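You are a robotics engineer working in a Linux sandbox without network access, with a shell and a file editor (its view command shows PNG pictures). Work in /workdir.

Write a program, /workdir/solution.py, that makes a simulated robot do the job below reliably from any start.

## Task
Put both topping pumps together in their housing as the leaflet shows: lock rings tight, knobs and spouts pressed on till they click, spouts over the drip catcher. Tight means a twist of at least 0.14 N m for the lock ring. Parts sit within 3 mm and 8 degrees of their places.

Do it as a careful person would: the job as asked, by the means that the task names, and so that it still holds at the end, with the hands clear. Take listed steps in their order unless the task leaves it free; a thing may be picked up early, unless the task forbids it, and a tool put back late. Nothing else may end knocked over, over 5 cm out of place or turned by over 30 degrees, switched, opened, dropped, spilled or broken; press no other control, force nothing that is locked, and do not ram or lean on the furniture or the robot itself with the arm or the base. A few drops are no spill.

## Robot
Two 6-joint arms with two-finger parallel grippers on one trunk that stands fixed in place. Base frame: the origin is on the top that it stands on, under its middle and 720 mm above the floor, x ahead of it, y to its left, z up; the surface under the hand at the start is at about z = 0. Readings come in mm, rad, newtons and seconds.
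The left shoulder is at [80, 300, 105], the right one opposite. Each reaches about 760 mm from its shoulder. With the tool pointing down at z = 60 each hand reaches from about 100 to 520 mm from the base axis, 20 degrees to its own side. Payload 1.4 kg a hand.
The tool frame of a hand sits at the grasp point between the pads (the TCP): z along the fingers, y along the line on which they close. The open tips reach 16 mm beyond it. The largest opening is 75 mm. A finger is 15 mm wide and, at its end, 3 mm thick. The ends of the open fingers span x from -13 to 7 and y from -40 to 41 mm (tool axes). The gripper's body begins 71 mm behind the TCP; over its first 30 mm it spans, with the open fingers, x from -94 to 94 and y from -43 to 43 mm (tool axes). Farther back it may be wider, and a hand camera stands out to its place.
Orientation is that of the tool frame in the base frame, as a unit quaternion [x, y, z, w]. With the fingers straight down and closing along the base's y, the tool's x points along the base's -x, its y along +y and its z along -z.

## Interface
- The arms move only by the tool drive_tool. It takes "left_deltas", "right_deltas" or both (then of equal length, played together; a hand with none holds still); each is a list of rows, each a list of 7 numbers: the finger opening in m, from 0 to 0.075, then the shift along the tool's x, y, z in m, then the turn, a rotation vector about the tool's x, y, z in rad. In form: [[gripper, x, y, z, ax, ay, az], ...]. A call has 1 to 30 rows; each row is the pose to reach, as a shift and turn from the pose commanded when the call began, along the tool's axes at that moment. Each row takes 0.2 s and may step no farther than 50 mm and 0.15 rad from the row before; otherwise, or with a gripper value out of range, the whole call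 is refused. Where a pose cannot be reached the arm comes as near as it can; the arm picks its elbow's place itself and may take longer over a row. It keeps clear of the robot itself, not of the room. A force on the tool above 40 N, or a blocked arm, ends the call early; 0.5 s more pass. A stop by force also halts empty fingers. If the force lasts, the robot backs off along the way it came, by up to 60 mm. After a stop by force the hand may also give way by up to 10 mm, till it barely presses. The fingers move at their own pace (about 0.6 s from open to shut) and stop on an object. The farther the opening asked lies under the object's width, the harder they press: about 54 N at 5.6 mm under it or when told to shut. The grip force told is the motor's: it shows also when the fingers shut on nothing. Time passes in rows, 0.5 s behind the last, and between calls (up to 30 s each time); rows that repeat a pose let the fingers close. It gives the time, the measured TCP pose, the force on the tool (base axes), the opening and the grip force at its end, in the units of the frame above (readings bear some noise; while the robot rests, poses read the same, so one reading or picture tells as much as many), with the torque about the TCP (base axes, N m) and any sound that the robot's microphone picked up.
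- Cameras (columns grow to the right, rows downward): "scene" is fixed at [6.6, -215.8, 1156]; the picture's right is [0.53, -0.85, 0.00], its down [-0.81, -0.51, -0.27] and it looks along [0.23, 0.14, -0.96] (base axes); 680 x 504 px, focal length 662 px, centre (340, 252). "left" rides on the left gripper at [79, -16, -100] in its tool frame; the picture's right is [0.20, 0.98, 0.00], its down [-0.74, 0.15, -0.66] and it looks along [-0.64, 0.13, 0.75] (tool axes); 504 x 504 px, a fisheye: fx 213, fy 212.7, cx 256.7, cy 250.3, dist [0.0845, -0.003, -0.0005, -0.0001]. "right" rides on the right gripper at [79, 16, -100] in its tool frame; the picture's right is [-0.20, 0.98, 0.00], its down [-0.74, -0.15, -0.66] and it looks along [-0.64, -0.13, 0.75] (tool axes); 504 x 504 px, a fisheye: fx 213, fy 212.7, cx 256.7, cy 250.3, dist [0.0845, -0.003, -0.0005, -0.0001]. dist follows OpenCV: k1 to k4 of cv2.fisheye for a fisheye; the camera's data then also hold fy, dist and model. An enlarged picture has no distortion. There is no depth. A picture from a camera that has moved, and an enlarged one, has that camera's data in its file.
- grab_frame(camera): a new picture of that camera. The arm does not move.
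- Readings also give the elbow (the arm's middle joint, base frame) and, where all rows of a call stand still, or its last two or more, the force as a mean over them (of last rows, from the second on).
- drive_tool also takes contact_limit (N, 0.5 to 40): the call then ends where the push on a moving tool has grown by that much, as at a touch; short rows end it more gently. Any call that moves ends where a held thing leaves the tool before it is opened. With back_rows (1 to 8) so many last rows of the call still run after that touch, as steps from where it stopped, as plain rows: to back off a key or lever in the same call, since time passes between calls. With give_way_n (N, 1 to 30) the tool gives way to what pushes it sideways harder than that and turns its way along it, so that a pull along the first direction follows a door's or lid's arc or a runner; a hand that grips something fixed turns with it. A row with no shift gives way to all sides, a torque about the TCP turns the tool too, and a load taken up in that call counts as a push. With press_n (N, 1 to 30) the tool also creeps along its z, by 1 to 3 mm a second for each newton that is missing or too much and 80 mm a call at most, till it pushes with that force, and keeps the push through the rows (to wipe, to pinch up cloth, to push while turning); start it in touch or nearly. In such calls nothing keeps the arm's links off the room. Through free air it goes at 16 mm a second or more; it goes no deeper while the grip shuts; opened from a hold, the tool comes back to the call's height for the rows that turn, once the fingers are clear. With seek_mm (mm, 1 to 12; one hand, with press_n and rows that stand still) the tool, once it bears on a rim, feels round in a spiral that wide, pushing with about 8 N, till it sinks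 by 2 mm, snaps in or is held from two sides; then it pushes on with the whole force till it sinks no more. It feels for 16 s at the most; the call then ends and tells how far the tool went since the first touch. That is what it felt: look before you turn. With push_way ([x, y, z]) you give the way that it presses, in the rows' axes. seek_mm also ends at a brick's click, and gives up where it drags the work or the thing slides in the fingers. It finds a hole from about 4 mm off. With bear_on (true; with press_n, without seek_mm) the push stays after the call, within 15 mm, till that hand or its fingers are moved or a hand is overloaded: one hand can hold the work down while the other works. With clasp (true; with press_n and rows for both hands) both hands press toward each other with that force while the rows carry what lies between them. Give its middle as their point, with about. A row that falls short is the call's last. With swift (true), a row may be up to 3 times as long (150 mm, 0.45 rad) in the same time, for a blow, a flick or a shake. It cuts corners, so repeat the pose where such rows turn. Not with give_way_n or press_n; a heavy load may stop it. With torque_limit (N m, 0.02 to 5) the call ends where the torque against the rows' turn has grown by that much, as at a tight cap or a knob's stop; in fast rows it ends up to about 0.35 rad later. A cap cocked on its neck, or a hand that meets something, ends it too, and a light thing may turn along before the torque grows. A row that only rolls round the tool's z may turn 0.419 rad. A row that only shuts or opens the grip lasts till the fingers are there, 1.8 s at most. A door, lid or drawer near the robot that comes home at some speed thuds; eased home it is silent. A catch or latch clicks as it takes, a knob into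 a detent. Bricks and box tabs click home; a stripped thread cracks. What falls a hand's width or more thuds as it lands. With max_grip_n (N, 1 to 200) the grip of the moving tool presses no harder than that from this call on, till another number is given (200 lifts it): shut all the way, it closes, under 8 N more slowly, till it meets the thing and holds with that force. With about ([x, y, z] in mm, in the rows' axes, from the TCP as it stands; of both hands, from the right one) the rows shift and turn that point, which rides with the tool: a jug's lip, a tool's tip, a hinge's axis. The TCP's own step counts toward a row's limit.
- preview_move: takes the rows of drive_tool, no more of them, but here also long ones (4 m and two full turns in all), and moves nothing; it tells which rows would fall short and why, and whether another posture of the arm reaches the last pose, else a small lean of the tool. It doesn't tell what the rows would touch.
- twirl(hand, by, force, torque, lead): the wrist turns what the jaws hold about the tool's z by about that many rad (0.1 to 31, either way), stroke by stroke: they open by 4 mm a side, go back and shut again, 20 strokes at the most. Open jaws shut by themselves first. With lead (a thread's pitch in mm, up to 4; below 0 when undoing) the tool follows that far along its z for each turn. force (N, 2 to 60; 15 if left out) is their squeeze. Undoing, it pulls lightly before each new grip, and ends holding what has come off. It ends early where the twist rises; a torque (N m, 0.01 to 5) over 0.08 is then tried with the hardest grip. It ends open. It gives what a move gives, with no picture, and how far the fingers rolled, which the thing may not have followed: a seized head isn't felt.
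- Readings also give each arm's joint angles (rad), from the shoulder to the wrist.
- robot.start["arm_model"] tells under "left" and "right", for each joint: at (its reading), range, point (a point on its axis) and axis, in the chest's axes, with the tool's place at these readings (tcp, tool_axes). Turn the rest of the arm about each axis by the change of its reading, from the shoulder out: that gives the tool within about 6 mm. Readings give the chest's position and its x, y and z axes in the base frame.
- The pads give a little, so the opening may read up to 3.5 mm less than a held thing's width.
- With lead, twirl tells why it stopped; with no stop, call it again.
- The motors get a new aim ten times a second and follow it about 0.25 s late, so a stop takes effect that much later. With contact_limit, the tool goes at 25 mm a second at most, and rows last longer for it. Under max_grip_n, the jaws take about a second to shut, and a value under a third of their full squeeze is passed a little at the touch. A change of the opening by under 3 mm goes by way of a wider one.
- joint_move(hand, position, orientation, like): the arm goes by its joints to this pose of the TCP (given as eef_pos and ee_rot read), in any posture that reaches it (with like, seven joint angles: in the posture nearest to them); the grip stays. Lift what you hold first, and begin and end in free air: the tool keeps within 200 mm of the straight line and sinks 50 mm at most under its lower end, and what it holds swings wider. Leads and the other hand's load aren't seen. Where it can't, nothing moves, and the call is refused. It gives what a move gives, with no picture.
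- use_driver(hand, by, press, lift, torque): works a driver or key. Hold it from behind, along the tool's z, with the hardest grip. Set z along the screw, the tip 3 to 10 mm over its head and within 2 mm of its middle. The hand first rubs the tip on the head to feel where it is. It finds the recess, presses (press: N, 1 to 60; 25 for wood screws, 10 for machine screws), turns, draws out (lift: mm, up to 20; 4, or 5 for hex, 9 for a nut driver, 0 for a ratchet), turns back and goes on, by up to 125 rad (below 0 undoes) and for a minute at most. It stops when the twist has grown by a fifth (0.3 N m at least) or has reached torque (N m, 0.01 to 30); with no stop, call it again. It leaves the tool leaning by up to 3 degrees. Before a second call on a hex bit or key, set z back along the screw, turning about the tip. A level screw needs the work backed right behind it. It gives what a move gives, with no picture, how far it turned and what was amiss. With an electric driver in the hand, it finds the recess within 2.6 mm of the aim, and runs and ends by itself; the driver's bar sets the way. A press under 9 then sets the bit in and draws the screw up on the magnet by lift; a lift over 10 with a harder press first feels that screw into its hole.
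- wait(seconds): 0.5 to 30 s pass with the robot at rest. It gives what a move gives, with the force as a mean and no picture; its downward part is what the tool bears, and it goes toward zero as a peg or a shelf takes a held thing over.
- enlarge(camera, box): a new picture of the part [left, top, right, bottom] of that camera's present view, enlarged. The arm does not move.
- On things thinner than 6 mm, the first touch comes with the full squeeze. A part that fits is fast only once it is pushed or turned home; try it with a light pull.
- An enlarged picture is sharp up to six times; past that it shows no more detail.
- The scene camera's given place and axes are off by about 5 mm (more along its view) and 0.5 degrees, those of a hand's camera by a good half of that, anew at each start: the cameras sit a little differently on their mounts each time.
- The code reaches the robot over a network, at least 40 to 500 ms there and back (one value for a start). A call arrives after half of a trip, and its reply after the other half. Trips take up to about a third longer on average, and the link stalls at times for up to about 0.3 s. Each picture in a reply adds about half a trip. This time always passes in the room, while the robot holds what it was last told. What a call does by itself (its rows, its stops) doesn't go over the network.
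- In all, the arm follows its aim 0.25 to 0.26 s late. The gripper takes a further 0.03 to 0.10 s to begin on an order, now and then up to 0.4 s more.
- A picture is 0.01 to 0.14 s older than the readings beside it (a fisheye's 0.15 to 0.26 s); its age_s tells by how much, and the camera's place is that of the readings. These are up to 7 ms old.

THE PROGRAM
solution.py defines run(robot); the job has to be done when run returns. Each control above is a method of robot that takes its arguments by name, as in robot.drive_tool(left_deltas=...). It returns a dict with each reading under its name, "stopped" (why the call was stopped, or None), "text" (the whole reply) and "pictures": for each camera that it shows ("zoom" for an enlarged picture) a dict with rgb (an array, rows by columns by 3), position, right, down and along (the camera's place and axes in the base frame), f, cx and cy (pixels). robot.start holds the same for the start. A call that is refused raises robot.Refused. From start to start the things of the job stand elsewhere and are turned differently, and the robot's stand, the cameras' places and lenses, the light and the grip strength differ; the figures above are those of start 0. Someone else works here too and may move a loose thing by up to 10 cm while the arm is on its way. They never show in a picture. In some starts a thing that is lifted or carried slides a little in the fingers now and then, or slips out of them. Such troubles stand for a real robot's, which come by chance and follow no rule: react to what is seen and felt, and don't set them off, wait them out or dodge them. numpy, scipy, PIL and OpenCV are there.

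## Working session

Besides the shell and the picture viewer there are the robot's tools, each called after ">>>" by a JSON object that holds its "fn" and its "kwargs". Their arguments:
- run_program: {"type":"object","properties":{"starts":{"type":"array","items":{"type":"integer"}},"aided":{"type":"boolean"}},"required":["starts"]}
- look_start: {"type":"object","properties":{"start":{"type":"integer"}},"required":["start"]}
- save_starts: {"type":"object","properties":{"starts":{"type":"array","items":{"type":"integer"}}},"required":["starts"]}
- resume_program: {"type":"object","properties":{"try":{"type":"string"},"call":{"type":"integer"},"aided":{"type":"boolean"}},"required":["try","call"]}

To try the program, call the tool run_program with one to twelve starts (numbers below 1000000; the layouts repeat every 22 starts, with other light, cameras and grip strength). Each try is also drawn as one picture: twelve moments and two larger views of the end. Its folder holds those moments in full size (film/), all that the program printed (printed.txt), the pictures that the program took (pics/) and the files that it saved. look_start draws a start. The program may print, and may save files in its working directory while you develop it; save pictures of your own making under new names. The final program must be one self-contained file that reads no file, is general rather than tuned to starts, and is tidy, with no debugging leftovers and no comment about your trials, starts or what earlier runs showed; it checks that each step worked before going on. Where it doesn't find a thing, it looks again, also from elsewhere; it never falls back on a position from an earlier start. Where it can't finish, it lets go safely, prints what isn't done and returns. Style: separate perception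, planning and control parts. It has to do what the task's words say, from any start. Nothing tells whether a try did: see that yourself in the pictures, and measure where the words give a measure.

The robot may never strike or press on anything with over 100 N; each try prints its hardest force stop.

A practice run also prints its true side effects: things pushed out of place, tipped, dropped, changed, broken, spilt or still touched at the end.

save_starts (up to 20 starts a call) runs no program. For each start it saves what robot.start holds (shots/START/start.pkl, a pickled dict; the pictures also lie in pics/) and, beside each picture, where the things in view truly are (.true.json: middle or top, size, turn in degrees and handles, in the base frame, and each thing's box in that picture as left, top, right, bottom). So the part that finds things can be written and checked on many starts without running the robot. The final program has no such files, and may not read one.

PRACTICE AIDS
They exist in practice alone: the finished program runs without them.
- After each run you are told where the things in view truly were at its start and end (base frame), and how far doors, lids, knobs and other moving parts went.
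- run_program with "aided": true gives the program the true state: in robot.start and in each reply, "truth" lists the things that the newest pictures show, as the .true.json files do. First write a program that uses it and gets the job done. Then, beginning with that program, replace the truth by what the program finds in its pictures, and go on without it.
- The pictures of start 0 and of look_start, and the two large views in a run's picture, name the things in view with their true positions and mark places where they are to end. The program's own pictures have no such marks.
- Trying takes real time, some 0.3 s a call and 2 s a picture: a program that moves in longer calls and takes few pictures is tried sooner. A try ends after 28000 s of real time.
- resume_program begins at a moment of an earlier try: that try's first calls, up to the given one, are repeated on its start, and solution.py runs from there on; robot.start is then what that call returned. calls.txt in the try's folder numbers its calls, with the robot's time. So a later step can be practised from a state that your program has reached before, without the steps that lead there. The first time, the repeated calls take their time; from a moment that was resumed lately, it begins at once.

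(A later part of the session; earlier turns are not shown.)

```bash
cd /workdir; cat synth.py
```

```text
import sys,time,pickle,cv2,numpy as np,glr,models,kin
from OpenGL.GL import *
from PIL import Image
from kin import rot,pose,inv,Rot
from models import box,rev,loft,rr,xf,tube
from kps import KP,CLS
cv2.setNumThreads(0)
rng=np.random.default_rng(int(sys.argv[1]) if __name__=='__main__' else 0);U=rng.uniform;Nn=rng.normal;ch=lambda p:rng.random()<p
LU=lambda a,b:np.exp(U(np.log(a),np.log(b)))
MATS='steel wire chrome white black ringblack red brown blue teal leaflet robot redlabel brownlabel seam table armwhite plate mast junk'.split()
VS='''#version 330
layout(location=0) in vec3 p;layout(location=1) in vec3 n;layout(location=2) in float m;
uniform mat4 VP,M;uniform vec4 A[20];uniform vec2 B[20];out vec3 P,N,L;flat out vec4 a;flat out vec3 b;out float d;
void main(){L=p;P=(M*vec4(p,1)).xyz;N=mat3(M)*n;int i=int(m+.5);a=A[i];b=vec3(B[i],m);gl_Position=VP*vec4(P,1);d=gl_Position.w;}'''
FS='''#version 330
in vec3 P,N,L;flat in vec4 a;flat in vec3 b;in float d;uniform float id;uniform sampler2D leaf,lab,noi;
layout(location=0) out vec4 o;layout(location=1) out vec4 g;layout(location=2) out vec4 h;
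void main(){vec3 c=a.rgb;int m=int(b.z+.5);
 if(m==10){if(abs(L.y+96.5-L.z*193./265.)<.5&&abs(L.x)<209.9){vec3 t=texture(leaf,vec2(L.x/420.+.5,1.-L.z/265.)).rgb;c*=t*t*1.9;}}
 else if(m==12||m==13){c=mix(c,vec3(.7),pow(texture(lab,vec2((L.x-sign(L.x)*11.8)/160.4+.5,(71.4-L.z)/28.6)).r,2.));}
 else if(b.y>0.){c*=1.+b.y*(textureLod(noi,m==15?L.xy/400.:vec2((L.x+L.y*.3)/2500.,(L.z+L.y*.7)/150.),0.).r-.5);}
 o=vec4(c,id);g=vec4(normalize(N),d);h=vec4(a.a,b.x,0,0);}'''
QV='#version 330\nout vec2 uv;void main(){uv=vec2(gl_VertexID==1?2:0,gl_VertexID==2?2:0);gl_Position=vec4(uv*2.-1.,0,1);}'
QF='''#version 330
in vec2 uv;uniform sampler2D G0,G1,G2,sky,gnd;uniform mat4 C;uniform vec4 ao,probe;uniform vec3 LD[3],LC[3],amb;uniform vec2 k;out vec4 o;
void main(){vec4 a=texture(G0,uv),g=texture(G1,uv);vec2 h=texture(G2,uv).xy;if(g.w==0.){o=vec4(0);return;}
 vec3 X=vec3((uv-.5)*k.x,1)*g.w,P=(C*vec4(X,1)).xyz,V=normalize(C[3].xyz-P),N=g.xyz;if(dot(N,V)<-.3)N=-N;vec3 n=N*mat3(C);
 float s=0.,ph=fract(52.98*fract(dot(floor(gl_FragCoord.xy/ao.w),vec2(.0671,.00584))))*ao.z;
 vec2 e=vec2(cos(ph+k.y),sin(ph+k.y));mat2 tw=mat2(-.737,.675,-.675,-.737);
 for(int i=0;i<12;i++){float r=(float(i)+.5+ph*.1)/12.;vec2 q=uv+e*r*r*ao.x/g.w/k.x;e=tw*e;float w=textureLod(G1,q,0.).w;vec3 D=vec3((clamp(q,0.,1.)-.5)*k.x,1)*w-X;float l=length(D);s+=max(0.,dot(D,n)/(l+1.)-.08)*max(0.,1.-l/(2.*ao.x));}
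 float O=exp(-s*ao.y);
 vec3 R=reflect(-V,N),Q=mix(probe.xyz,P+vec3(0,0,15),probe.w);float lod=h.y*9.;
 vec3 E=textureLod(sky,.5+.5*R.xy/(1.+abs(R.z)),lod).rgb;vec2 t=Q.xy+R.xy*Q.z/max(-R.z,.25);
 E=mix(E,amb*textureLod(gnd,t/1600.+.5,lod*.7).rgb,smoothstep(-.02-h.y*.8,.02+h.y*.8,-R.z-.12));
 vec3 I=amb*mix(textureLod(gnd,(Q.xy+N.xy*170.)/1600.+.5,4.).rgb*.8,vec3(1),pow(.5+.5*clamp(N.z,-.999,1.),1.6)),S=vec3(0);float al=max(h.y*h.y,.03);al*=al;
 for(int i=0;i<3;i++){float l=max(0.,dot(N,LD[i])),c=dot(N,normalize(LD[i]+V)),dd=c*c*(al-1.)+1.;I+=LC[i]*l;S+=LC[i]*l*min(al/(dd*dd)*.25,12.);}
 vec3 F=mix(vec3(.04),a.rgb,h.x);F+=(1.-F)*pow(1.-clamp(dot(N,V),0.,.999),5.)*(1.-h.y)*.7;
 o=vec4(a.rgb*(1.-h.x)*I+F*(E+S),O);}'''
PG=glr.program(VS,FS);PQ=glr.program(QV,QF);_l={}
def loc(p,n):
    if (p,n) not in _l: _l[p,n]=glGetUniformLocation(p,n)
    return _l[p,n]
TEX={}
def tex(unit,im,wrap=GL_CLAMP_TO_EDGE):
    glActiveTexture(GL_TEXTURE0+unit)
    if unit not in TEX: TEX[unit]=glGenTextures(1)
    glBindTexture(GL_TEXTURE_2D,TEX[unit]);u=im.dtype=='u1';im=np.ascontiguousarray(np.dstack([im,im[...,0]]))
    glTexImage2D(GL_TEXTURE_2D,0,GL_RGBA8 if u else GL_RGBA32F,im.shape[1],im.shape[0],0,GL_RGBA,GL_UNSIGNED_BYTE if u else GL_FLOAT,im);glGenerateMipmap(GL_TEXTURE_2D)
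    for k,v in[(GL_TEXTURE_MIN_FILTER,GL_LINEAR_MIPMAP_NEAREST),(GL_TEXTURE_MAG_FILTER,GL_LINEAR),(GL_TEXTURE_WRAP_S,wrap),(GL_TEXTURE_WRAP_T,wrap)]: glTexParameteri(GL_TEXTURE_2D,k,v)
tex(5,np.array(Image.open('/workdir/assets/leaflet.png')));tex(6,np.array(Image.open('/workdir/assets/labels.png')))
n=cv2.GaussianBlur(Nn(size=(256,256)),(0,0),.6)*40+128
for i in range(50): cv2.ellipse(n,tuple(rng.integers(0,256,2).tolist()),(int(U(0,3)),int(U(0,1.5))),U(0,180),0,360,U(170,255),-1)
tex(7,np.dstack([n.clip(0,255).astype('u1')]*3),GL_REPEAT)
glUseProgram(PG);[glUniform1i(loc(PG,k),i) for k,i in(('leaf',5),('lab',6),('noi',7))]
glUseProgram(PQ);[glUniform1i(loc(PQ,k),i) for i,k in enumerate('G0 G1 G2 sky gnd'.split())]
BG=np.load('/workdir/assets/bg.npy')
MESH={k:[glr.Mesh(models.build(k),MATS)] for k in 'housing jar catcher body spout plunger ring red brown spring ball leaflet finger palm'.split()}
KPV={}
for k in('blue','teal'):
    MESH[k]=[]
    for i in range(8):
        p=dict(models.PAR['board'])
        for a in 'ch ah bh hh sh'.split(): p[a]=8+(p[a]-8)*U(.8,1.25)
        for a,b in(('cr','ci'),('ar','ai'),('hr','hi'),('sr','si'),('rw','nw'),('rh','nz'),('br','rd')): s=U(.93,1.07);p[a]*=s;p[b]*=s
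        m=glr.Mesh(models.build(k,p),MATS);MESH[k].append(m);zs=[7.5]*4+[p[a] for a in 'ch ah bh hh sh'.split()]+[p['rh']-2];KPV[m]=[(n,(q[0],q[1],z),r) for (n,q,r),z in zip(KP[k],zs)]
def mk(parts): return glr.Mesh([(m[0],m[1],mat) for m,mat in parts],MATS)
cylx=lambda r,a,b,c=(0,0,0):xf(rev([(r,a),(r,b)],n=20),pose(rot(1,np.pi/2),c));cyly=lambda r,a,b,c=(0,0,0):xf(rev([(r,a),(r,b)],n=20),pose(rot(0,-np.pi/2),c))
CAM={'left':pose(np.array([[.2,.98,0],[-.74,.15,-.66],[-.64,.13,.75]]).T,(79,-16,-100)),'right':pose(np.array([[-.2,.98,0],[-.74,-.15,-.66],[-.64,-.13,.75]]).T,(79,16,-100))}
for a,C in CAM.items():
    C[:3,:3]=Rot.from_matrix(C[:3,:3]).as_matrix();MESH['cam'+a]=[mk([(xf(box(-11,11,-11,11,-23,-1),C),'robot'),(tube([(-15,0,-120),(C@[0,0,-14,1])[:3]],7,4,(0,1,1)),'robot')])]
MESH['l4']=[mk([(cylx(29,-100,-32,(0,0,74)),'robot'),(box(-70,20,-35,-25,-25,80),'robot'),(cyly(29,-30,30),'robot')])]
MESH['l3']=[mk([(loft([rr(-60-w,-60+w,-w,w,z,8) for z,w in[(45,32),(90,24),(170,22),(220,30)]],1,1),'armwhite'),(box(-92,0,22,45,-25,50),'robot'),(box(-92,0,-45,-22,-25,50),'robot')])]
MESH['l2']=[mk([(loft([rr(-w,w,-w,w,z,8) for z,w in[(50,32),(90,25),(170,25),(215,32)]],1,1),'armwhite'),(cyly(32,-30,30,(0,0,264)),'robot'),(box(-32,32,-32,32,215,260),'robot'),(box(-32,32,-32,32,0,50),'robot'),(cyly(33,-45,45),'robot')])]
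MESH['base']=[mk([(rev([(42,3),(38,12),(36,55),(44,58),(44,75)],n=12),'robot'),(loft([rr(-35,35,-100,100,z,6) for z in(0,2)],1,1),'plate')]+[(rev([(3.3,2),(3.3,2.1)],(x,y,0),12),'table') for x in(-20,20) for y in(-90,-50,50,90)])]
MESH['mast']=[mk([(rev([(52,0),(52,30),(48,32)]),'steel'),(loft([rr(-37,37,-37,37,z,10) for z in(30,50)],1,1),'mast'),(rev([(33,50),(33,70)]),'mast'),(box(-24,24,-24,24,70,100),'robot'),(tube([(0,0,90),(-120,0,700)],19,16,(0,1,0)),'mast')])]
MESH['table']=[mk([(loft([rr(-140,660,-600,600,z,10) for z in(-30,0)],1,1),'table')])]
MESH['junk']=[mk([((box(0,U(5,50),0,U(5,50),0,U(3,40)) if ch(.5) else rev([(r,0),(r*U(.5,1),U(3,50))])),str(rng.choice(['junk','junk','robot','armwhite','mast'])))]) for r in U(3,28,24)]
def rz(a): return pose(rot(2,a))
def tr(x,y,z): return pose(p=(x,y,z))
def jit(p,a): return pose(Rot.from_rotvec(Nn(0,a,3)).as_matrix(),Nn(0,p,3))
spin=lambda:rz(U(0,7))
RAD=dict(ball=10,spring=16,plunger=16,ring=25,red=19,brown=19,spout=36,body=52,jar=55,catcher=75)
def lying(k):
    if ch(.06): return Rot.random(random_state=rng).as_matrix()
    if k=='spout' and ch(.85): return rot(1,rng.choice([-1,1])*np.radians(92))@jit(0,.05 if ch(.6) else .3)[:3,:3]
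    if k in('spring','plunger','body','jar') and ch(.1 if k=='jar' else .3): return rot(0,np.radians(96 if k=='plunger' else 90 if k!='body' else U(55,95)))@rot(2,U(0,7) if k!='jar' else np.pi/2)
    if k in('red','brown','ring') and ch(.25): return rot(0,np.pi if ch(.7) else 1.05)
    return rot(0,U(.05,.3))@rot(2,U(0,7)) if ch(.2) else np.eye(3)
DOWN=pose(np.diag([-1.,1,-1]))
def grasp(k):
    "tool in the part's frame, and the opening"
    t=pose(rot(1,Nn(0,.25) if ch(.35) else U(-1.6,1.6) if ch(.5) else U(-1,1)));fl=rz(np.pi*rng.integers(2))
    if k=='spout':
        if ch(.5): return tr(0,-U(0,45),48)@fl@DOWN@t,11
        if ch(.5): return tr(0,0,U(15,35))@spin()@DOWN@pose(rot(1,rng.choice([-1,1])*U(.5,1.7))),13
        return tr(0,-U(12,45),48)@pose(rot(1,U(-1.7,1.7)))@fl@DOWN@pose(rot(1,Nn(0,.4))),11
    if k=='jar' and ch(.3): return fl@tr(28,U(-30,30),U(88,100))@rz(np.pi*rng.integers(2))@DOWN@t,2
    p,w,s=dict(ball=((0,0,U(8,17)),15,1),spring=((0,0,U(35,68)),23,1),plunger=((0,0,U(45,82)),9,1),ring=((0,0,U(9,20)),45,1),red=((0,0,U(17,28)),35,1),brown=((0,0,U(17,28)),35,1),
      body=((0,0,U(104,116)),33,1) if ch(.6) else((0,U(-40,10),U(88,97)),61,0),jar=((0,U(-30,30),U(85,102)),57,0),catcher=((U(-30,30),0,U(14,24)),51,0))[k]
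    return tr(*p)@(spin() if s else fl@rz(np.pi/2*(k=='catcher')))@DOWN@t@tr(Nn(0,1.5),0,-U(0,8)),w
def scene():
    O=[];hands=[]
    def add(k,T): O.append((k,MESH[k][rng.integers(len(MESH[k]))],T));return len(O)-1
    hy=U(-230,190);H=tr(U(180,390),hy,0)@(rz(-np.pi/2+Nn(0,.1)) if ch(.6) else spin());add('table',tr(0,hy,0));add('housing',H);add('leaflet',tr(U(540,600),hy,0)@rz(-np.pi/2+Nn(0,.06)));add('mast',tr(0,0,0))
    boards=[]
    for k,s in(('blue',1),('teal',-1)): T=tr(U(290,340),hy+s*U(235,260),0)@rz(-np.pi/2+Nn(0,.06));add(k,T);boards.append(T)
    used=[(H@[x,y,0,1])[:2].tolist()+[58] for x in(-55,0,55) for y in(-55,0,55)]+[[0,0,55],[60,300,55],[60,-300,55]]+[[570,hy+y,90] for y in(-130,0,130)];todo=[]
    st=rng.integers(0,10)
    for s,kn in((-1,'brown'),(1,'red')):
        n=max(0,st-rng.integers(2));J=H@tr(s*52,32.4,10.6)@jit(.3,.004);B=J@tr(0,16,12)@jit(.3,.004);pz=U(76,100);rn=U(99,112) if ch(.5) else 100.5
        seq=[('jar',J),('body',B),('ball',B@tr(0,0,6)),('spring',B@tr(0,0,pz-70)@spin()),('plunger',B@tr(0,0,pz)@jit(0,.02*(n==5))),('ring',B@tr(0,0,rn)@spin()),(kn,B@tr(0,0,pz+U(70,78))),('spout',B@tr(0,-54.3,91.4+U(0,5)*ch(.3))@rz(Nn(0,.1)))]
        for k,T in seq[:n]: add(k,T)
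        if n<8: todo.append(seq[n])
    T=H@tr(0,-67.5,6.2)
    if st>=8 and ch(.5): add('catcher',T)
    elif st>=7: todo.append(('catcher',T))
    loose=[]
    for k in rng.permutation(['catcher']*2+['jar']*2+['body']*3+['spout']*5+['ball','spring','plunger']*4+['ring']*3+['red','brown']*2):
        k=str(k);m=MESH[k][0];R=rot(2,U(0,7))@lying(k);r=RAD[k] if R[2,2]>.9 or k not in('spring','plunger') else 34
        for t in range(12):
            p=np.array([U(-40,620),hy+U(-560,560)]);u=np.array(used)
            if (np.linalg.norm(u[:,:2]-p,axis=1)>u[:,2]+r-3).all():
                used.append([*p,r]);z=8*any((abs((inv(b)@[*p,0,1])[:2])<(110+r*.3,140+r*.3)).all() for b in boards)-(m.tri.reshape(-1,3)@R[2]).min();loose.append(add(k,pose(R,[*(p-(R@m.c)[:2]),z])));break
    for i in range(rng.integers(5)): add('junk',tr(U(-100,620),hy+U(-560,560),0)@spin())
    for j,a in enumerate(rng.permutation(['left','right'])):
        a=str(a);add('base',tr(60,kin.BASE[a][1],0));held=None
        for t in range(30):
            mode=rng.random()
            if j==0 and todo and mode<.8:
                k,T=todo[rng.integers(len(todo))];up=U(0,1)*dict(jar=130,body=140,ball=60,spring=100,plunger=70).get(k,50);T=T@tr(0,0,up+dict(ball=100,spring=45).get(k,0))@jit(.3+up*.06,.03);G,w=grasp(k);G=T@G;held=(k,T)
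            elif mode<.4:
                k=str(rng.choice(list(RAD)));T=tr(U(100,450),hy+rng.choice([-1,1])*U(200,500),U(20,180))@spin()@pose(lying(k))@jit(0,.2);G,w=grasp(k);G=T@G;held=(k,T)
            else:
                k,m,T=O[rng.choice(loose)];held=None;w=U(min(RAD[k]*2+8,70),75);G=pose(p=(T@[*m.c,1])[:3])@spin()@DOWN@jit(0,.35)@tr(Nn(0,6),Nn(0,4),-LU(8,200)-m.rad*.6)
            if (G@CAM[a])[2,3]>30 and G[2,2]<.15 and all(np.linalg.norm(G[:3,3]-h[1][:3,3])>170 for h in hands): break
        hi=add(*held) if held else None;w+=U(-1,1);add('palm',G);ci=add('cam'+a,G);add('finger',G@tr(0,w/2,0));add('finger',G@np.diag([1.,-1,1,1])@tr(0,w/2,0))
        with np.errstate(all='ignore'): q=kin.ik(a,G)
        if np.isfinite(q).all() and abs(q[3])<2:
            F=kin.frames(a,q);add('l4',F[3]);add('l3',F[2]);add('l2',F[1])
        else:
            T=G@tr(-44,0,-166)@spin()@pose(rot(0,Nn(0,.4)))@tr(0,0,-74);add('l4',T);add('l3',T@pose(rot(1,-U(0,1.5)))@tr(60,0,-245))
        hands.append((a,G,hi,ci));P=np.array([[0,w/2,5,1],[0,-w/2,5,1],[-40,30,-40,1],[-40,-30,-40,1],[79,0,-100,1],[40,0,-50,1],[-44,0,-90,1]])@G.T
        for i in loose:
            k,m,T=O[i];V=m.tri[:,0]@T[:3,:3].T+T[:3,3]
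            if ((P[:,:3]>V.min(0))&(P[:,:3]<V.max(0))).all(1).any(): O[i]=(k,m,tr(0,0,-3000)@T)
    kp=[(i,CLS.index(n),*(T@[*p,1])[:3],r) for i,(k,m,T) in enumerate(O) if T[2,3]>-500 for n,p,r in KPV.get(m,KP.get(k,[]))]
    return O,hands,np.array(kp),boards,H
def look(boards,H):
    col=lambda c,s=.12:np.array(c)*np.exp(Nn(0,s,3))*LU(.8,1.25);g=lambda v:col([v]*3,.015);steel=g(.62);tb=g(LU(.25,.55));blue=col((.02,.11,.62));teal=col((.01,.38,.34),.08);ro=U(.25,.48)
    T=dict(steel=(steel,U(.8,1),ro,U(0,.35)),wire=(g(.7),U(.8,1),U(.2,.4),0),chrome=(g(.65),1,U(.02,.16),0),white=(col((.8,.79,.74),.02),0,U(.3,.6),0),black=(g(LU(.008,.03)),0,U(.35,.6),0),ringblack=(g(LU(.008,.035)),0,U(.3,.55),0),
      red=(col((.62,.015,.015)),0,U(.2,.4),0),brown=(col((.2,.045,.012),.08),0,U(.2,.4),0),blue=(blue,0,U(.45,.8),0),teal=(teal,0,U(.45,.8),0),leaflet=(col((.66,.65,.6),.03),0,.8,0),robot=(g(LU(.006,.04)),0,U(.35,.7),0),
      redlabel=(col((.5,.02,.025)),0,.6,0),brownlabel=(col((.11,.035,.015)),0,.6,0),seam=(steel*LU(.3,2),U(.3,1),ro,0),table=(tb,U(0,.7),U(.4,.7),U(0,.35)),armwhite=(g(.8),0,.4,0),plate=(g(LU(.03,.2)),0,.5,0),mast=(col((.05,.06,.1)),0,.4,0),junk=(col([.25]*3,.8).clip(0,.9),0,.5,0))
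    glUseProgram(PG);glUniform4fv(loc(PG,'A'),20,np.float32([[*T[m][0],T[m][1]] for m in MATS]));glUniform2fv(loc(PG,'B'),20,np.float32([T[m][2:] for m in MATS]))
    G=np.empty((128,128,3),'f4');G[:]=tb*U(.5,1.3)
    for b,c in zip(boards,(blue,teal)): cv2.fillConvexPoly(G,np.int32((np.c_[rr(-110,110,-140,140,0),np.ones(4)]@b.T)[:,:2]*.08+64),(c*U(.8,1.5)).tolist())
    for i in range(14): cv2.circle(G,tuple(rng.integers(20,120,2).tolist()),int(U(1,6)),g(LU(.02,.9)).tolist(),-1)
    tex(4,G*np.float32(U(.55,1.3)));amb=col([1,1,1],.04)*LU(.35,1)
    S=cv2.resize(backdrop(192),(128,128)).astype('f4')/255;S=S*S*U(.3,1.6);y,x=np.mgrid[-1:1:128j,-1:1:128j];w=np.clip((U(.45,.8)-np.hypot(x,y))*8,U(0,.6),1)[...,None];S=(S*(1-w)+w*col((1,.93,.85),.05)*LU(.12,.8)).astype('f4')
    for i in range(rng.integers(3,11)): cv2.ellipse(S,tuple(Nn(64,24,2).astype(int).tolist()),(int(U(2,8)),int(U(1,4))),U(0,180),0,360,(col((1,.95,.88),.06)*LU(2,22)).tolist(),-1)
    tex(3,(S*amb).astype('f4'));glUseProgram(PQ);D=Nn(0,.55,(3,3))+[0,0,1];D/=np.linalg.norm(D,axis=1)[:,None]
    glUniform3fv(loc(PQ,'LD'),3,D.astype('f4'));glUniform3fv(loc(PQ,'LC'),3,np.float32([col((1,.97,.92),.05)*LU(.03,.7) for i in range(3)]));glUniform3f(loc(PQ,'amb'),*amb);glUniform4f(loc(PQ,'probe'),*(H[:2,3]+Nn(0,80,2)),U(100,300),U(.5,1) if ch(.75) else U(0,.5))
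def backdrop(n):
    b=[np.rot90(BG[i],rng.integers(4)) for i in rng.integers(len(BG),size=4)]
    return cv2.resize(np.ascontiguousarray(b[0]) if ch(.3) else np.vstack([np.hstack(b[:2]),np.hstack(b[2:])]),(n,n))
SZ=192;TG={n:(glr.Target(n,n,3),glr.Target(n,n)) for n in(192,256)};EV=glGenVertexArrays(1)
def aim(o,p):
    z=(p-o)/np.linalg.norm(p-o);x=np.cross(z,Nn(size=3));x/=np.linalg.norm(x);return pose(np.c_[x,np.cross(z,x),z],o)
WK=dict(ball=2.5,spring=1.2,plunger=1.2,ring=1,red=.8,brown=.8,spout=.6,body=.5,jar=.3,catcher=.4,housing=.6,teal=.12,blue=.12,leaflet=.25,finger=.5)
def view(O,hands,kp,H):
    w=np.array([WK[O[int(i)][0]] for i in kp[:,0]])*np.where((np.linalg.norm(kp[:,2:4]-H[:2,3],axis=1)<130)&(kp[:,4]>100),3,1);skip=-1
    if ch(.36):
        a,G,hi,skip=hands[rng.integers(2)];C=G@CAM[a]@jit(2,.01);o=C[:3,3];X=(kp[:,2:5]-o)@C[:3,:3];d=np.linalg.norm(X,axis=1);w=w*(X[:,2]>.55*d)*(X[:,1]<.35*d)/d**3*np.where(kp[:,0]==hi,3,1)+1e-15
        p=kp[rng.choice(len(kp),p=w/w.sum()),2:5];d=np.linalg.norm(p-o);f=U(200,270) if ch(.6) else max(210,d/LU(.33,1))
    else:
        p=kp[rng.choice(len(kp),p=w/w.sum()),2:5]
        if ch(.55): d=LU(160,600);el=np.arcsin(U(.15,1));f=U(200,270) if ch(.6) else max(210,d/LU(.4,1.2))
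        else: d=U(850,2000);el=np.arcsin(U(.5,1));f=d/LU(.4,2.2)
        az=U(0,7);o=p+d*np.array([np.cos(az)*np.cos(el),np.sin(az)*np.cos(el),np.sin(el)])
    C=aim(o,p);return aim(o,p+C[:3,:2]@U(-60,60,2)*d/f),f,skip
GY,GX=np.mgrid[:SZ,:SZ].astype('f4')-(SZ-1)/2
def render(O,kp,C,f,skip):
    fish=f<400;n=256 if fish or ch(.4) else 192;r=SZ/2/f;k=2*r/(1-r*r/2) if fish else 2*r;fp=n/k;A,B=TG[n];Ci=inv(C)
    A.use();glUseProgram(PG);glUniformMatrix4fv(loc(PG,'VP'),1,True,(glr.proj(fp,n/2,n/2,n,n)@Ci).astype('f4'))
    c=np.array([T[:3,:3]@m.c+T[:3,3] for _,m,T in O])@Ci[:3,:3].T+Ci[:3,3]
    for i in np.argsort(c[:,2]+1e4*(np.arange(len(O))==0)):
        _,m,T=O[i]
        if i==skip or (abs(c[i,:2]).max()-c[i,2]*k/2)/np.hypot(1,k/2)>m.rad: continue
        glUniformMatrix4fv(loc(PG,'M'),1,True,T.astype('f4'));glUniform1f(loc(PG,'id'),i+1);m.draw()
    B.use();glUseProgram(PQ)
    for i in range(3): glActiveTexture(GL_TEXTURE0+i);glBindTexture(GL_TEXTURE_2D,A.tex[i])
    glUniformMatrix4fv(loc(PQ,'C'),1,True,C.astype('f4'));glUniform2f(loc(PQ,'k'),k,U(0,7));glUniform4f(loc(PQ,'ao'),LU(18,110),U(.25,1.1),6.28,rng.choice([1,1,2]));glBindVertexArray(EV);glDrawArrays(GL_TRIANGLES,0,3)
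    im=B.read();ids=A.read(0)[...,3];g=A.read(1);D=np.ascontiguousarray(g[...,3]);L=[]
    X=kp[:,2:5]@Ci[:3,:3].T+Ci[:3,3];d=np.linalg.norm(X,axis=1);up=fp*X[:,:2]/X[:,2:]+(n-1)/2;uo=(2*f*X[:,:2]/(d+X[:,2])[:,None] if fish else f*X[:,:2]/X[:,2:])+(SZ-1)/2
    for j in np.nonzero((X[:,2]>25)&(abs(uo-(SZ-1)/2)<SZ/2+3).all(1))[0]:
        rho=kp[j,5];s=X[j,2]/fp;a,b=np.clip(up[j]-rho/s*1.2,0,n).astype(int),np.clip(up[j]+rho/s*1.2+2,0,n).astype(int);y,x=np.nonzero(ids[a[1]:b[1],a[0]:b[0]]==kp[j,0]+1);y+=a[1];x+=a[0];z=D[y,x]
        v=(((x-(n-1)/2)*z/fp-X[j,0])**2+((y-(n-1)/2)*z/fp-X[j,1])**2+(z-X[j,2])**2<rho*rho).sum()*s*s/(np.pi*rho*rho);sc=(d[j]+X[j,2])/2/f if fish else X[j,2]/f
        if v>.025 and sc<5: L.append((kp[j,1],*uo[j],sc,v>.09 and sc<2.8))
    if not any(l[4] for l in L) and ch(.9): return
    ao=cv2.bilateralFilter(np.ascontiguousarray(im[...,3]),5,.35,3) if ch(.5) else cv2.GaussianBlur(np.ascontiguousarray(im[...,3]),(0,0),U(.8,2))
    ao=ao*np.exp(cv2.resize(Nn(0,U(0,.22),(rng.integers(2,7),)*2).astype('f4'),(n,n),interpolation=cv2.INTER_CUBIC))
    if ch(.6):
        e=np.zeros((n,n),'f4');N=g[...,:3];e[1:,1:]=(np.einsum('ijk,ijk->ij',N[1:,1:],N[:-1,:-1])<.6)&(ids[1:,1:]==ids[:-1,:-1]);ao*=np.exp(e*(rng.random((n,n),'f4')<U(.2,.8))*np.float32(U(-.7,.7)))
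    im=cv2.cvtColor(im,cv2.COLOR_RGBA2RGB)*cv2.merge([ao]*3);fg=ids>0
    if fg.mean()<.05: return
    im*=np.float32(LU(.45,1.7)/(.35**.35*(im[::4,::4][fg[::4,::4]].mean()+.03)**.65)*.42)
    im=cv2.max(im,1e-5);im=im*(2.51*im+.03)/(im*(2.43*im+.59)+.14) if ch(.6) else im*1.25/(1+.3*im)
    im=cv2.convertScaleAbs(cv2.pow(im,1/U(1.25,2.1)),alpha=255)
    if not fg.all(): im=np.where(fg[...,None],im,backdrop(n))
    if fish: s=fp/f/(1-(GX*GX+GY*GY)/(4*f*f));im=cv2.remap(im,(GX*s+(n-1)/2).astype('f4'),(GY*s+(n-1)/2).astype('f4'),cv2.INTER_LINEAR,borderMode=cv2.BORDER_REPLICATE)
    elif n!=SZ: im=cv2.resize(im,(SZ,SZ),interpolation=cv2.INTER_AREA)
    return im,np.float32(L).reshape(-1,5)
def stream():
    while 1:
        O,hands,kp,boards,H=scene()
        for i in range(12):
            if i%4==0: look(boards,H)
            r=render(O,kp,*view(O,hands,kp,H))
            if r: yield r
def draw(im,L,s=2):
    im=cv2.resize(im,None,fx=s,fy=s,interpolation=cv2.INTER_CUBIC)
    for c,u,v,sc,ok in L: p=(int((u+.5)*s),int((v+.5)*s));cv2.circle(im,p,2,(255,0,255) if ok else(255,255,0),-1);cv2.putText(im,str(int(c)),p,0,.35,(0,255,0))
    return im
if __name__=='__main__':
    n=int(sys.argv[2]);S=stream();t=time.time()
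    if n<100:
        from mont import mont
        R=[next(S) for i in range(n*3)];print((time.time()-t)/n/3);mont([draw(*r,1.5) for r in R[::3]],'/tmp/m.png',6)
    else:
        for b in range(n//1000):
            R=[next(S) for i in range(1000)];pickle.dump([(cv2.imencode('.jpg',im[...,::-1],[cv2.IMWRITE_JPEG_QUALITY,95,cv2.IMWRITE_JPEG_SAMPLING_FACTOR,cv2.IMWRITE_JPEG_SAMPLING_FACTOR_444])[1].tobytes(),L) for im,L in R],open(f'/workdir/data/s{sys.argv[1]}_{b}.pkl','wb'));print(b,time.time()-t,flush=True)
```

```bash
cd /workdir; cat nn.py train.py kps.py; ls -la data | awk '{s+=$5} END {print s/1e6}'; ls data | sed 's/_[0-9]*.pkl//' | sort | uniq -c | head -40
```

```text
"tiny CNN trainer. Tensors are (N,H+1,W+1,C) with a shared zero border, inside a zero margin."
import numpy as np,ctypes as ct
from kps import K
_g.argtypes=[ct.c_int]*3+[I]*3+[ct.c_float,V,I,V,I,ct.c_float,V,I];_g.restype=None
_c=ct.CDLL(None);_c.mallopt(-3,1<<25);_c.mallopt(-1,1<<30)
def new(N,H,W,C):
    m=(W+4)*C;b=np.empty(N*H*W*C+2*m,'f4');b[:m]=0;b[-m:]=0;return b[m:-m].reshape(N,H,W,C)
def border(x): x[:,-1]=0;x[:,:,-1]=0;return x
import os;LN=int(os.environ.get('LN',1));AUX=.5;CH=3*512;WO=WS=1;WX=0;RNG=np.random.default_rng()
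def conv3(x,w,y,beta):
    N,H,W,C=x.shape;O=y.shape[3];P=N*H*W;px,pw,py=x.ctypes.data,w.ctypes.data,y.ctypes.data
    for s in range(0,P,CH):
        n=min(CH,P-s)
        for ph in range(3):
            for d in range(3): _g(101,111,111,(n-ph+2)//3,O,3*C,1.,px+4*C*(s+ph+(d-1)*W-1),3*C,pw+12*d*C*O,O,1. if d else beta,py+4*O*(s+ph),3*O)
def wgrad3(x,g,dw):
    N,H,W,C=x.shape;O=g.shape[3];P=N*H*W;px,pw,pg=x.ctypes.data,dw.ctypes.data,g.ctypes.data
    for s in range(0,P,CH):
        n=min(CH,P-s)
        for ph in range(3):
            for d in range(3): _g(101,112,111,3*C,O,(n-ph+2)//3,1.,px+4*C*(s+ph+(d-1)*W-1),3*C,pg+4*O*(s+ph),3*O,1.,pw+12*d*C*O,O)
F=lambda x:x.reshape(-1,x.shape[-1])
def s2d(x):
    N,H,W,C=x.shape;h,w=H//2,W//2;y=new(N,h+1,w+1,4*C)
    for i in(0,1): y[:,:h,:w,i*2*C:(i+1)*2*C]=x[:,i:-1:2,:-1].reshape(N,h,w,2*C)
    return border(y)
def d2s(y):
    N,h,w,C=y.shape;h-=1;w-=1;C//=4;x=new(N,2*h+1,2*w+1,C)
    for i in(0,1): x[:,i:-1:2,:-1].reshape(N,h,w,2*C)[:]=y[:,:h,:w,i*2*C:(i+1)*2*C]
    return border(x)
class T:
    def __init__(s,v): s.v=v;s.g=None
    def acc(s,g):
        if s.g is None: s.g=g
        else: s.g+=g
SPEC=[(3,12,16),(3,64,32),(3,32,48),(1,192,64),(3,64,32),(3,32,64),(1,256,64),(3,64,48),(3,48,64),(1,256,48),(3,48,32),(3,32,48),(1,48,256),(3,64,48),(3,48,64),(1,64,256),(3,64,32),(3,32,64),(3,64,32),(3,32,64),(1,64,192),(3,48,32),(3,32,48),(1,48,96),(1,64,K),(1,96,K),(1,96,4*K)]
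SMALL={5,8,11,12,14,15,17,19,20,22};NP=sum((k*k*c+1)*o for k,c,o in SPEC)
def split(f):
    o=0;P=[]
    for k,c,n in SPEC: m=k*k*c*n;P.append((f[o:o+m].reshape(-1,n),f[o+m:o+m+n]));o+=m+n
    return P
def init(f,rng):
    for i,(w,b) in enumerate(split(f)): w[:]=rng.normal(size=w.shape)*np.sqrt(2/len(w))*(.25 if i in SMALL else .05 if i>23 else .75 if i in(2,3) else .6 if i in(6,9) else 1);b[:]=-8.5 if i==25 else -5.7 if i==24 else 0
ONES=np.ones(400000,'f4')
class Net:
    def __init__(s,f): s.P=split(f);s.gf=np.zeros(NP,'f4');s.G=split(s.gf);s.track=0;s.mu=[0]*len(SPEC);s.rate=[.3]*len(SPEC);s.lev=[0]*len(SPEC)
    def conv(s,x,relu=False,i=None):
        if i is None: i=s.i;s.i+=1
        k,C,O=SPEC[i];w,b=s.P[i];y=new(*x.v.shape[:3],O)
        if k==3: conv3(x.v,w,y,0.)
        else: np.matmul(F(x.v),w,out=F(y))
        y.reshape(-1,y.shape[2]*O)[:]+=np.tile(b,y.shape[2])
        if s.track:
            a=s.track;st=max(1,y.shape[1]//12);s.mu[i]=(1-a)*s.mu[i]+a*F(x.v[:,:-1:st,:-1:st]).mean(0)
            if relu: v=F(y[:,:-1:st,:-1:st]);s.rate[i]=(1-a)*s.rate[i]+a*(v>0).mean(0);s.lev[i]=v.std(0).mean()
        if relu: np.maximum(y,0,out=y)
        o=T(border(y))
        def back():
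            g=border(o.g)
            if relu: g*=y>0
            s.G[i][1][:]+=ONES[:len(F(g))]@F(g)
            if k==3: wgrad3(x.v,g,s.G[i][0])
            else: s.G[i][0][:]+=F(x.v).T@F(g)
            if i==0: return
            d=new(*x.v.shape)
            if k==3: conv3(g,np.ascontiguousarray(w.reshape(9,C,O)[::-1].transpose(0,2,1)),d,0.)
            else: np.matmul(F(g),w.T,out=F(d))
            x.acc(d)
        s.tape.append(back);return o
    def map(s,x,f,g): o=T(f(x.v));s.tape.append(lambda:x.acc(g(o.g)));return o
    def add(s,a,b):   # b is a fresh linear output
        b.v+=a.v;o=T(b.v)
        def back():
            b.g=o.g
            if a.g is None: a.g=new(*o.g.shape);a.g[:]=o.g
            else: a.g+=o.g
        s.tape.append(back);return o
    def norm(s,x):
        if not LN: return x
        v=x.v;C=v.shape[-1];r=(1/np.sqrt(np.einsum('...c,...c',v,v)/C+np.float32(.05)))[...,None];y=new(*v.shape);np.multiply(v,r,out=y);o=T(y)
        def back():
            g=o.g;g-=y*(np.einsum('...c,...c',g,y)/C)[...,None];g*=r;x.acc(g)
        s.tape.append(back);return o
    def features(s,x):
        s.i=0;s.tape=[];c=s.conv;res=lambda x,n=s.norm:s.add(x,c(c(n(x),True)));dn=lambda x:s.map(x,s2d,d2s);up=lambda x,k:s.add(k,s.map(c(x),d2s,s2d))
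        a4=c(c(dn(c(T(s2d(x)),True)),True),True);a8=res(c(dn(a4)));a16=res(c(dn(a8)));x=res(c(dn(a16)))
        x=res(up(x,a16));s.aux=c(x,i=24);x=res(res(up(x,a8)));x=res(up(x,a4),lambda x:x);f=c(x,True);return f,c(f,i=25)
LUT=((np.sqrt(np.arange(256)/255+.03)-.7)*4).astype('f4')
def prep(ims):
    import cv2
    x=new(len(ims),ims[0].shape[0]+1,ims[0].shape[1]+1,3)
    for i,im in enumerate(ims): x[i,:-1,:-1]=cv2.LUT(im,LUT)
    return border(x)
def step(net,ims,Ls,masks=None,train=True):
    "labels: class,u,v,mm per px,state (1 good, 0 ignore)"
    f,h=net.features(prep(ims));z=h.v;n=np.concatenate([np.full(len(L),i) for i,L in enumerate(Ls)]).astype(int);L=np.vstack(Ls);c=L[:,0].astype(int);H=z.shape[1]-1
    pw=np.float32([(max(L_[:,4].sum(),12)/12)**-.6 for L_ in Ls]);u=(L[:,1:3]-1.5)/4;cell=np.floor(u).astype(int)[:,None]+np.array([[0,0],[1,0],[0,1],[1,1]]);cell=np.concatenate([cell,np.round(u[:,None]+RNG.normal(size=(len(u),0,2))*np.clip(1.6/L[:,3],.9,2.5)[:,None,None]).astype(int)],1);off=u[:,None]-cell;bil=(1-abs(off)).prod(-1);bil[:,4:]=0;ok=((cell>=0)&(cell<H)).all(-1)
    g=new(*z.shape);np.negative(z,out=g);np.clip(g,-30,25,out=g);np.exp(g,out=g);g+=1;np.divide(pw[:,None,None,None],g,out=g)
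    for j in np.nonzero(L[:,4]<=0)[0]: x,y=cell[j,0];r=1-int(L[j,4]);g[n[j],max(y-r,0):max(y+2+r,0),max(x-r,0):max(x+2+r,0),c[j]]=0
    if masks is not None:
        for i,m in enumerate(masks):
            if m is not None: g[i,:-1,:-1]*=m
    j,k=np.nonzero(ok&(L[:,4:5]>0));x,y=cell[j,k].T;ix=(n[j],y,x,c[j]);t=bil[j,k];w=pw[n[j]];p=1/(1+np.exp(-z[ix].clip(-30,30)));g[tuple(a[k<4] for a in ix)]=(p*w)[k<4];border(g);lh=(F(g).T@ONES[:len(F(g))]).sum()-(w*t*np.log(p/(t+1e-9))).sum()-(w*t).sum();np.subtract.at(g,ix,w*t)
    W,b=net.P[-1];ft=f.v[n[j],y,x];r=np.arange(len(j));o=(ft@W+b).reshape(-1,K,4)[r,c[j]];e=(o[:,:2]-off[j,k])*4;d=np.sqrt((e*e).sum(1)+.003);ex=np.exp(o[:,2].clip(-6,3));sg=.05+ex;es=o[:,3]-np.log(L[j,3]);w2=w*np.where(k<4,(.7*t+.075)*(.35+np.minimum(p/(t+.02),1)),WX)
    go=np.zeros((len(j),K,4),'f4');go[r,c[j]]=np.c_[WO*1.2*4*e/(d*np.sqrt(sg+.1))[:,None]*.5,WS*.4*(2/sg-d/sg**2).clip(-6/sg)*ex,WS*3*np.clip(es/.03,-1,1)]*w2[:,None];go=go.reshape(len(j),4*K)
    za=net.aux.v;ua=(L[:,1:3]-7.5)/16;ca=np.floor(ua).astype(int)[:,None]+np.array([[0,0],[1,0],[0,1],[1,1]]);ba=(1-abs(ua[:,None]-ca)).prod(-1);ja,ka=np.nonzero(((ca>=0)&(ca<za.shape[1]-1)).all(-1));ia=(n[ja],ca[ja,ka,1],ca[ja,ka,0],c[ja]);good=L[ja,4]>0
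    ta=np.zeros(za.shape,'f4');np.add.at(ta,ia,ba[ja,ka]*good);ga=new(*za.shape);pa=1/(1+np.exp(-za.clip(-25,25)));ga[:]=(pa-ta.clip(0,1))*pw[:,None,None,None]*AUX;ib=tuple(a[~good] for a in ia);ga[ib]=np.minimum(ga[ib],0)
    if masks is not None:
        for i,m in enumerate(masks):
            if m is not None: ga[i]=0
    net.aux.g=border(ga);la=(border(pa-ta-ta*np.log(pa/(ta+1e-9))).sum((1,2,3))*pw).sum()
    if train:
        net.G[-1][0][:]+=ft.T@go;net.G[-1][1][:]+=go.sum(0);h.g=g;net.tape.pop()();np.add.at(f.g,(n[j],y,x),go@W.T)
        while net.tape: net.tape.pop()()
    return np.array([(w*t).sum(),lh,(w*t*np.log(d)).sum(),(w*t*abs(es)).sum(),la])
def detect(net,im,thr=.15):
    import cv2
    H,W=im.shape[:2];f,h=net.features(prep([cv2.copyMakeBorder(im,0,-H%32,0,-W%32,cv2.BORDER_REPLICATE)]));net.tape=[];p=1/(1+np.exp(-h.v[0,:-1,:-1].clip(-30,30)));s=p[1:,1:]+p[1:,:-1]+p[:-1,1:]+p[:-1,:-1]
    y,x,c=np.nonzero((s>thr)&(s==cv2.dilate(s,np.ones((3,3)))));Y=y[:,None]+[0,0,1,1];X=x[:,None]+[0,1,0,1];w=p[Y,X,c[:,None]];w/=w.sum(1)[:,None];Wt,b=net.P[-1]
    o=(f.v[0,Y,X]@Wt+b).reshape(-1,4,K,4)[np.arange(len(c)),:,c];o[...,0]+=X;o[...,1]+=Y;o=(o*w[...,None]).sum(1)
    return np.c_[c,o[:,:2]*4+1.5,np.exp(o[:,3]),s[y,x,c],.05+np.exp(o[:,2])]
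import os,sys,time,glob,pickle,mmap,numpy as np,cv2,nn
cv2.setNumThreads(0)
out,secs,lr0,nproc=sys.argv[1],float(sys.argv[2]),float(sys.argv[3]),int(sys.argv[4]);start=sys.argv[5] if len(sys.argv)>5 else None;REAL=float(os.environ.get('REAL',0))
sh=np.frombuffer(mmap.mmap(-1,nn.NP*12),'f4').reshape(3,-1);Wt,M,V2=sh
if start: Wt[:]=np.load(start)
else: nn.init(Wt,np.random.default_rng(0))
me=0
for i in range(1,nproc):
    if os.fork()==0: me=i;break
rng=np.random.default_rng();U=rng.uniform;NOISE=rng.normal(size=(400,400,3)).astype('f4');NOISE=NOISE*.7+NOISE[...,:1]*.5
def source(pat):
    pool=[]
    while 1:
        while len(pool)<5000:
            fs=glob.glob(pat)
            try: d=pickle.load(open(fs[rng.integers(len(fs))],'rb'));pool+=[d[i] for i in rng.permutation(len(d))[:max(1,len(d)//3)]]
            except Exception: pass
        i=rng.integers(len(pool));pool[i],pool[-1]=pool[-1],pool[i];j,L=pool.pop();yield cv2.cvtColor(cv2.imdecode(np.frombuffer(j,'u1'),1),cv2.COLOR_BGR2RGB),L.copy()
AUG=float(os.environ.get('AUG',1))
def aug(im,L,real=False):
    if real:
        s=np.exp(rng.normal(0,.15)) if U()<.5 else 1;a=U(0,7) if s!=1 else 0;A=s*np.array([[np.cos(a),-np.sin(a)],[np.sin(a),np.cos(a)]]);w=(L[:,4]>0)/L[:,3]**2;hw=np.array(im.shape[1::-1])
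        c=L[rng.choice(len(L),p=w/w.sum()),1:3]+U(-70,70,2) if w.sum() and U()<.8 else U(0,1,2)*hw;c=np.clip(c,96,hw-96).round();t=96-A@c
        im=cv2.warpAffine(im,np.c_[A,t],(192,192),flags=cv2.INTER_CUBIC if s!=1 else cv2.INTER_NEAREST);L[:,1:3]=L[:,1:3]@A.T+t;L[:,3]/=s;L=L[(abs(L[:,1:3]-95.5)<np.where(L[:,4:5]>0,99,130)).all(1)]
    for k in(0,1):
        if U()<.5: im=cv2.flip(im,1-k);L[:,1+k]=191-L[:,1+k]
    if U()<.5: im=cv2.transpose(im);L[:,1:3]=L[:,[2,1]]
    if U()>AUG: return im,L
    s=U(.75,1.25);im=cv2.transform(im.astype('f4'),(np.exp(rng.normal(0,.035,3)+rng.normal(0,.1))[:,None]*(s*np.eye(3)+(1-s)/3)))
    if U()<(.2 if real else .7): im=cv2.GaussianBlur(im,(0,0),U(.3,1.15))
    if U()<(.3 if real else .9): y,x=rng.integers(0,208,2);im=cv2.scaleAdd(NOISE[y:y+192,x:x+192],U(0,2)**2,im)
    if not real and U()<.8: a=U(.2,1.3);im=cv2.addWeighted(im,1+a,cv2.GaussianBlur(im,(0,0),U(.8,1.6)),-a,0)
    return cv2.convertScaleAbs(cv2.max(im,(0,0,0,0))),L
E=lambda k,d:float(os.environ.get(k,d))
class Soap:
    def __init__(s,w): s.m=np.zeros_like(w);s.v=np.zeros_like(w);s.C=[np.zeros((n,n),'f4') for n in w.shape];s.Q=None;s.t=0;s.next=5;s.n=0
    def __call__(s,g):
        s.t+=1
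        for C,h in zip(s.C,(g,g.T)): C*=.993;C+=h@h.T
        if s.t>=s.next:
            s.next=s.t+min(100,s.t//2+2);Q=[np.linalg.eigh(C+1e-12*np.eye(len(C),dtype='f4'))[1] for C in s.C]
            if s.Q: s.v=((Q[0].T@s.Q[0])**2)@s.v@((s.Q[1].T@Q[1])**2)
            s.Q=Q
        s.m*=B1;s.m+=(1-B1)*g
        if not s.Q: return 0*g
        A,B=s.Q;r=A.T@g@B;s.v*=.985;s.v+=.015*r*r;s.n+=1
        return A@((A.T@s.m@B)/(np.sqrt(s.v/(1-.985**s.n))+1e-7))@B.T
HOM=E('HOM',.15);AUX=E('AUX',.5);B1=E('B1',.9);nn.WO,nn.WS=E('WO',1),E('WS',1);nn.WX=E('WX',0);WD=E('WD',.02);NB=int(E('NB',3))
S=source('data/s*.pkl');R=source('data/r*.pkl');loc=Wt.copy();net=nn.Net(loc);t0=tl=time.time();it=0;acc=0;upd=np.zeros(nn.NP,'f4');UP=nn.split(upd);gn=None;opt=[Soap(np.vstack(p)) for p in UP];shared=Soap(np.zeros((97,4),'f4'))
ema=Wt.copy();LRX=1
while (x:=(time.time()-t0)/secs)<1:
    loc[:]=Wt;net.gf[:]=0;nn.AUX=AUX*max(.1,1-1.5*x);nb=NB+int(NB*x)
    for b in range(nb): net.track=max(1/(it+1),.03)*(b==0);B=[aug(*next(R),True) if U()<REAL else aug(*next(S)) for i in range(2)];acc=acc+nn.step(net,*zip(*B))
    net.mu[-1]=net.mu[-2];MU=[np.tile(m,sp[0]**2).astype('f4') for m,sp in zip(net.mu,nn.SPEC)]
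    for (w,b),m in zip(net.G,MU): w-=m[:,None]*b
    g=net.gf;g/=nb;n=np.linalg.norm(g);it+=1
    if not np.isfinite(n): continue
    gn=n if gn is None else .95*gn+.05*min(n,2*gn);g*=min(1,1.5*gn/n);lr=np.float32(LRX*lr0*min(1,it/60)*min(1,(1-x)/.85+.005))
    for i,((w,b),m) in enumerate(zip(UP,MU)):
        G=np.vstack(net.G[i]);u=opt[i](G)
        if i==len(UP)-1: u=.5*u+.5*np.tile(shared(G.reshape(97,-1,4).sum(1)),nn.K)
        u*=(256/len(w))**.5;w[:]=u[:-1]+WD*net.P[i][0];b[:]=u[-1]-m@w-net.lev[i]*np.maximum(0,1-net.rate[i]/HOM)*4
    Wt-=lr*upd
    if me==0: ema+=max(.003,4/(it+4))*(Wt-ema)
    if it%50==1: REAL,LRX=map(float,open('ctl.txt').read().split())
    if me==0 and time.time()-tl>min(secs/10.3,300):
        tl=time.time();print(f'{tl-t0:.0f}s it {it} heat {acc[1]/acc[0]:.3f} err {np.exp(acc[2]/acc[0]):.3f} scale {acc[3]/acc[0]:.3f} aux {acc[4]/acc[0]:.3f} gn {gn:.1f} w {np.linalg.norm(Wt):.0f}',flush=True);acc=0;np.save(out,Wt);np.save('ema.npy',ema)
if me==0: np.save(out,Wt)
import numpy as np
def quad(n,x,y0,y1,z,r): return [(n,(s*x,y,z),r) for s in(-1,1) for y in dict.fromkeys((y0,y1))]
def leaf(u,v): return ((u/1024-.5)*420,96.5-193*v/820,265*(1-v/820))
BOARD=quad('board corner',109,-139,139,7.5,6)+[('cup',(-48,91,30),27),('ball seat',(-88,-112,12),10),('spring peg',(-34,-112,24),10),('plunger seat',(26,-112,13),20),('spout seat',(88,-48,20),12),('spout rest',(88,-110,43),14)]
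KP=dict(ball=[('ball',(0,0,8),9)],spring=[('spring end',(0,0,1),14),('spring end',(0,0,69),14)],
 plunger=[('rod tip',(0,0,84),7),('piston',(0,0,11.8),17)],ring=[('ring top',(0,0,17.6),28),('ring foot',(0,0,0),28)],
 brown=[('brown cap',(0,0,26),22),('knob foot',(0,0,0),29)],red=[('red cap',(0,0,26),22),('knob foot',(0,0,0),29)],
 spout=[('stub',(0,0,0),9),('collar',(0,0,17.6),12),('first bend',(0,0,48.3),14),('second bend',(0,-62.1,48.3),14),('nozzle',(0,-62.1,29.2),9)],
 body=[('neck',(0,0,114),19),('socket',(0,-54.3,102),12),('barrel foot',(0,0,0),20)]+quad('lid front',31,-73.1,-73.1,90.5,6)+quad('lid back',31,41,41,90.5,6),
 jar=quad('jar rim',27.3,-53.3,53.3,100,6)+quad('jar foot',27.5,-53.7,53.7,.5,5),catcher=quad('catcher corner',88.3,-24.3,24.3,19,6),
 housing=quad('outer corner',100,-33.7,99,82,6)+quad('inner corner',82.2,-24,88.9,82,6)+quad('tray corner',100,-99,-99,10.7,6)+[('brown label',(-51.9,-34,57.1),20),('red label',(51.9,-34,57.1),20)],
 teal=BOARD,blue=[(n,(-p[0],p[1],p[2]),r) for n,p,r in BOARD],
 leaflet=[('step 1',leaf(21,87),15),('step 4',leaf(1003,87),15),('step 7',leaf(517,326),15),('step 10',leaf(270,568),15),('plan view',leaf(764,561),15)],
 finger=[('fingertip',(0,1.2,16),7)])
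CLS=list(dict.fromkeys(n for k in KP.values() for n,p,r in k));K=len(CLS)
1725.69
      1 log11
      1 r011_start0.pkl
      1 r011_start1.pkl
      1 r011_start3.pkl
      1 r011_start4.pkl
      1 r012_start10.pkl
      1 r012_start3.pkl
      1 r012_start6.pkl
      1 r012_start9.pkl
      1 r013_start10.pkl
      1 r013_start3.pkl
      1 r013_start6.pkl
      1 r013_start9.pkl
      1 r014_start10.pkl
      1 r016_start53.pkl
      1 r016_start55.pkl
      1 r016_start58.pkl
      1 r016_start64.pkl
      1 r017_start44.pkl
      1 r017_start61.pkl
      1 r017_start75.pkl
      1 r017_start80.pkl
      1 r018_start49.pkl
      1 r018_start66.pkl
      1 r018_start77.pkl
      1 r018_start83.pkl
      1 r019_start100.pkl
      1 r019_start101.pkl
      1 r019_start103.pkl
      1 r019_start104.pkl
      1 r019_start106.pkl
      1 r019_start107.pkl
      1 r019_start109.pkl
      1 r019_start89.pkl
      1 r019_start90.pkl
      1 r019_start92.pkl
      1 r019_start95.pkl
      1 r019_start96.pkl
      1 r020_start111.pkl
      1 r020_start117.pkl
```

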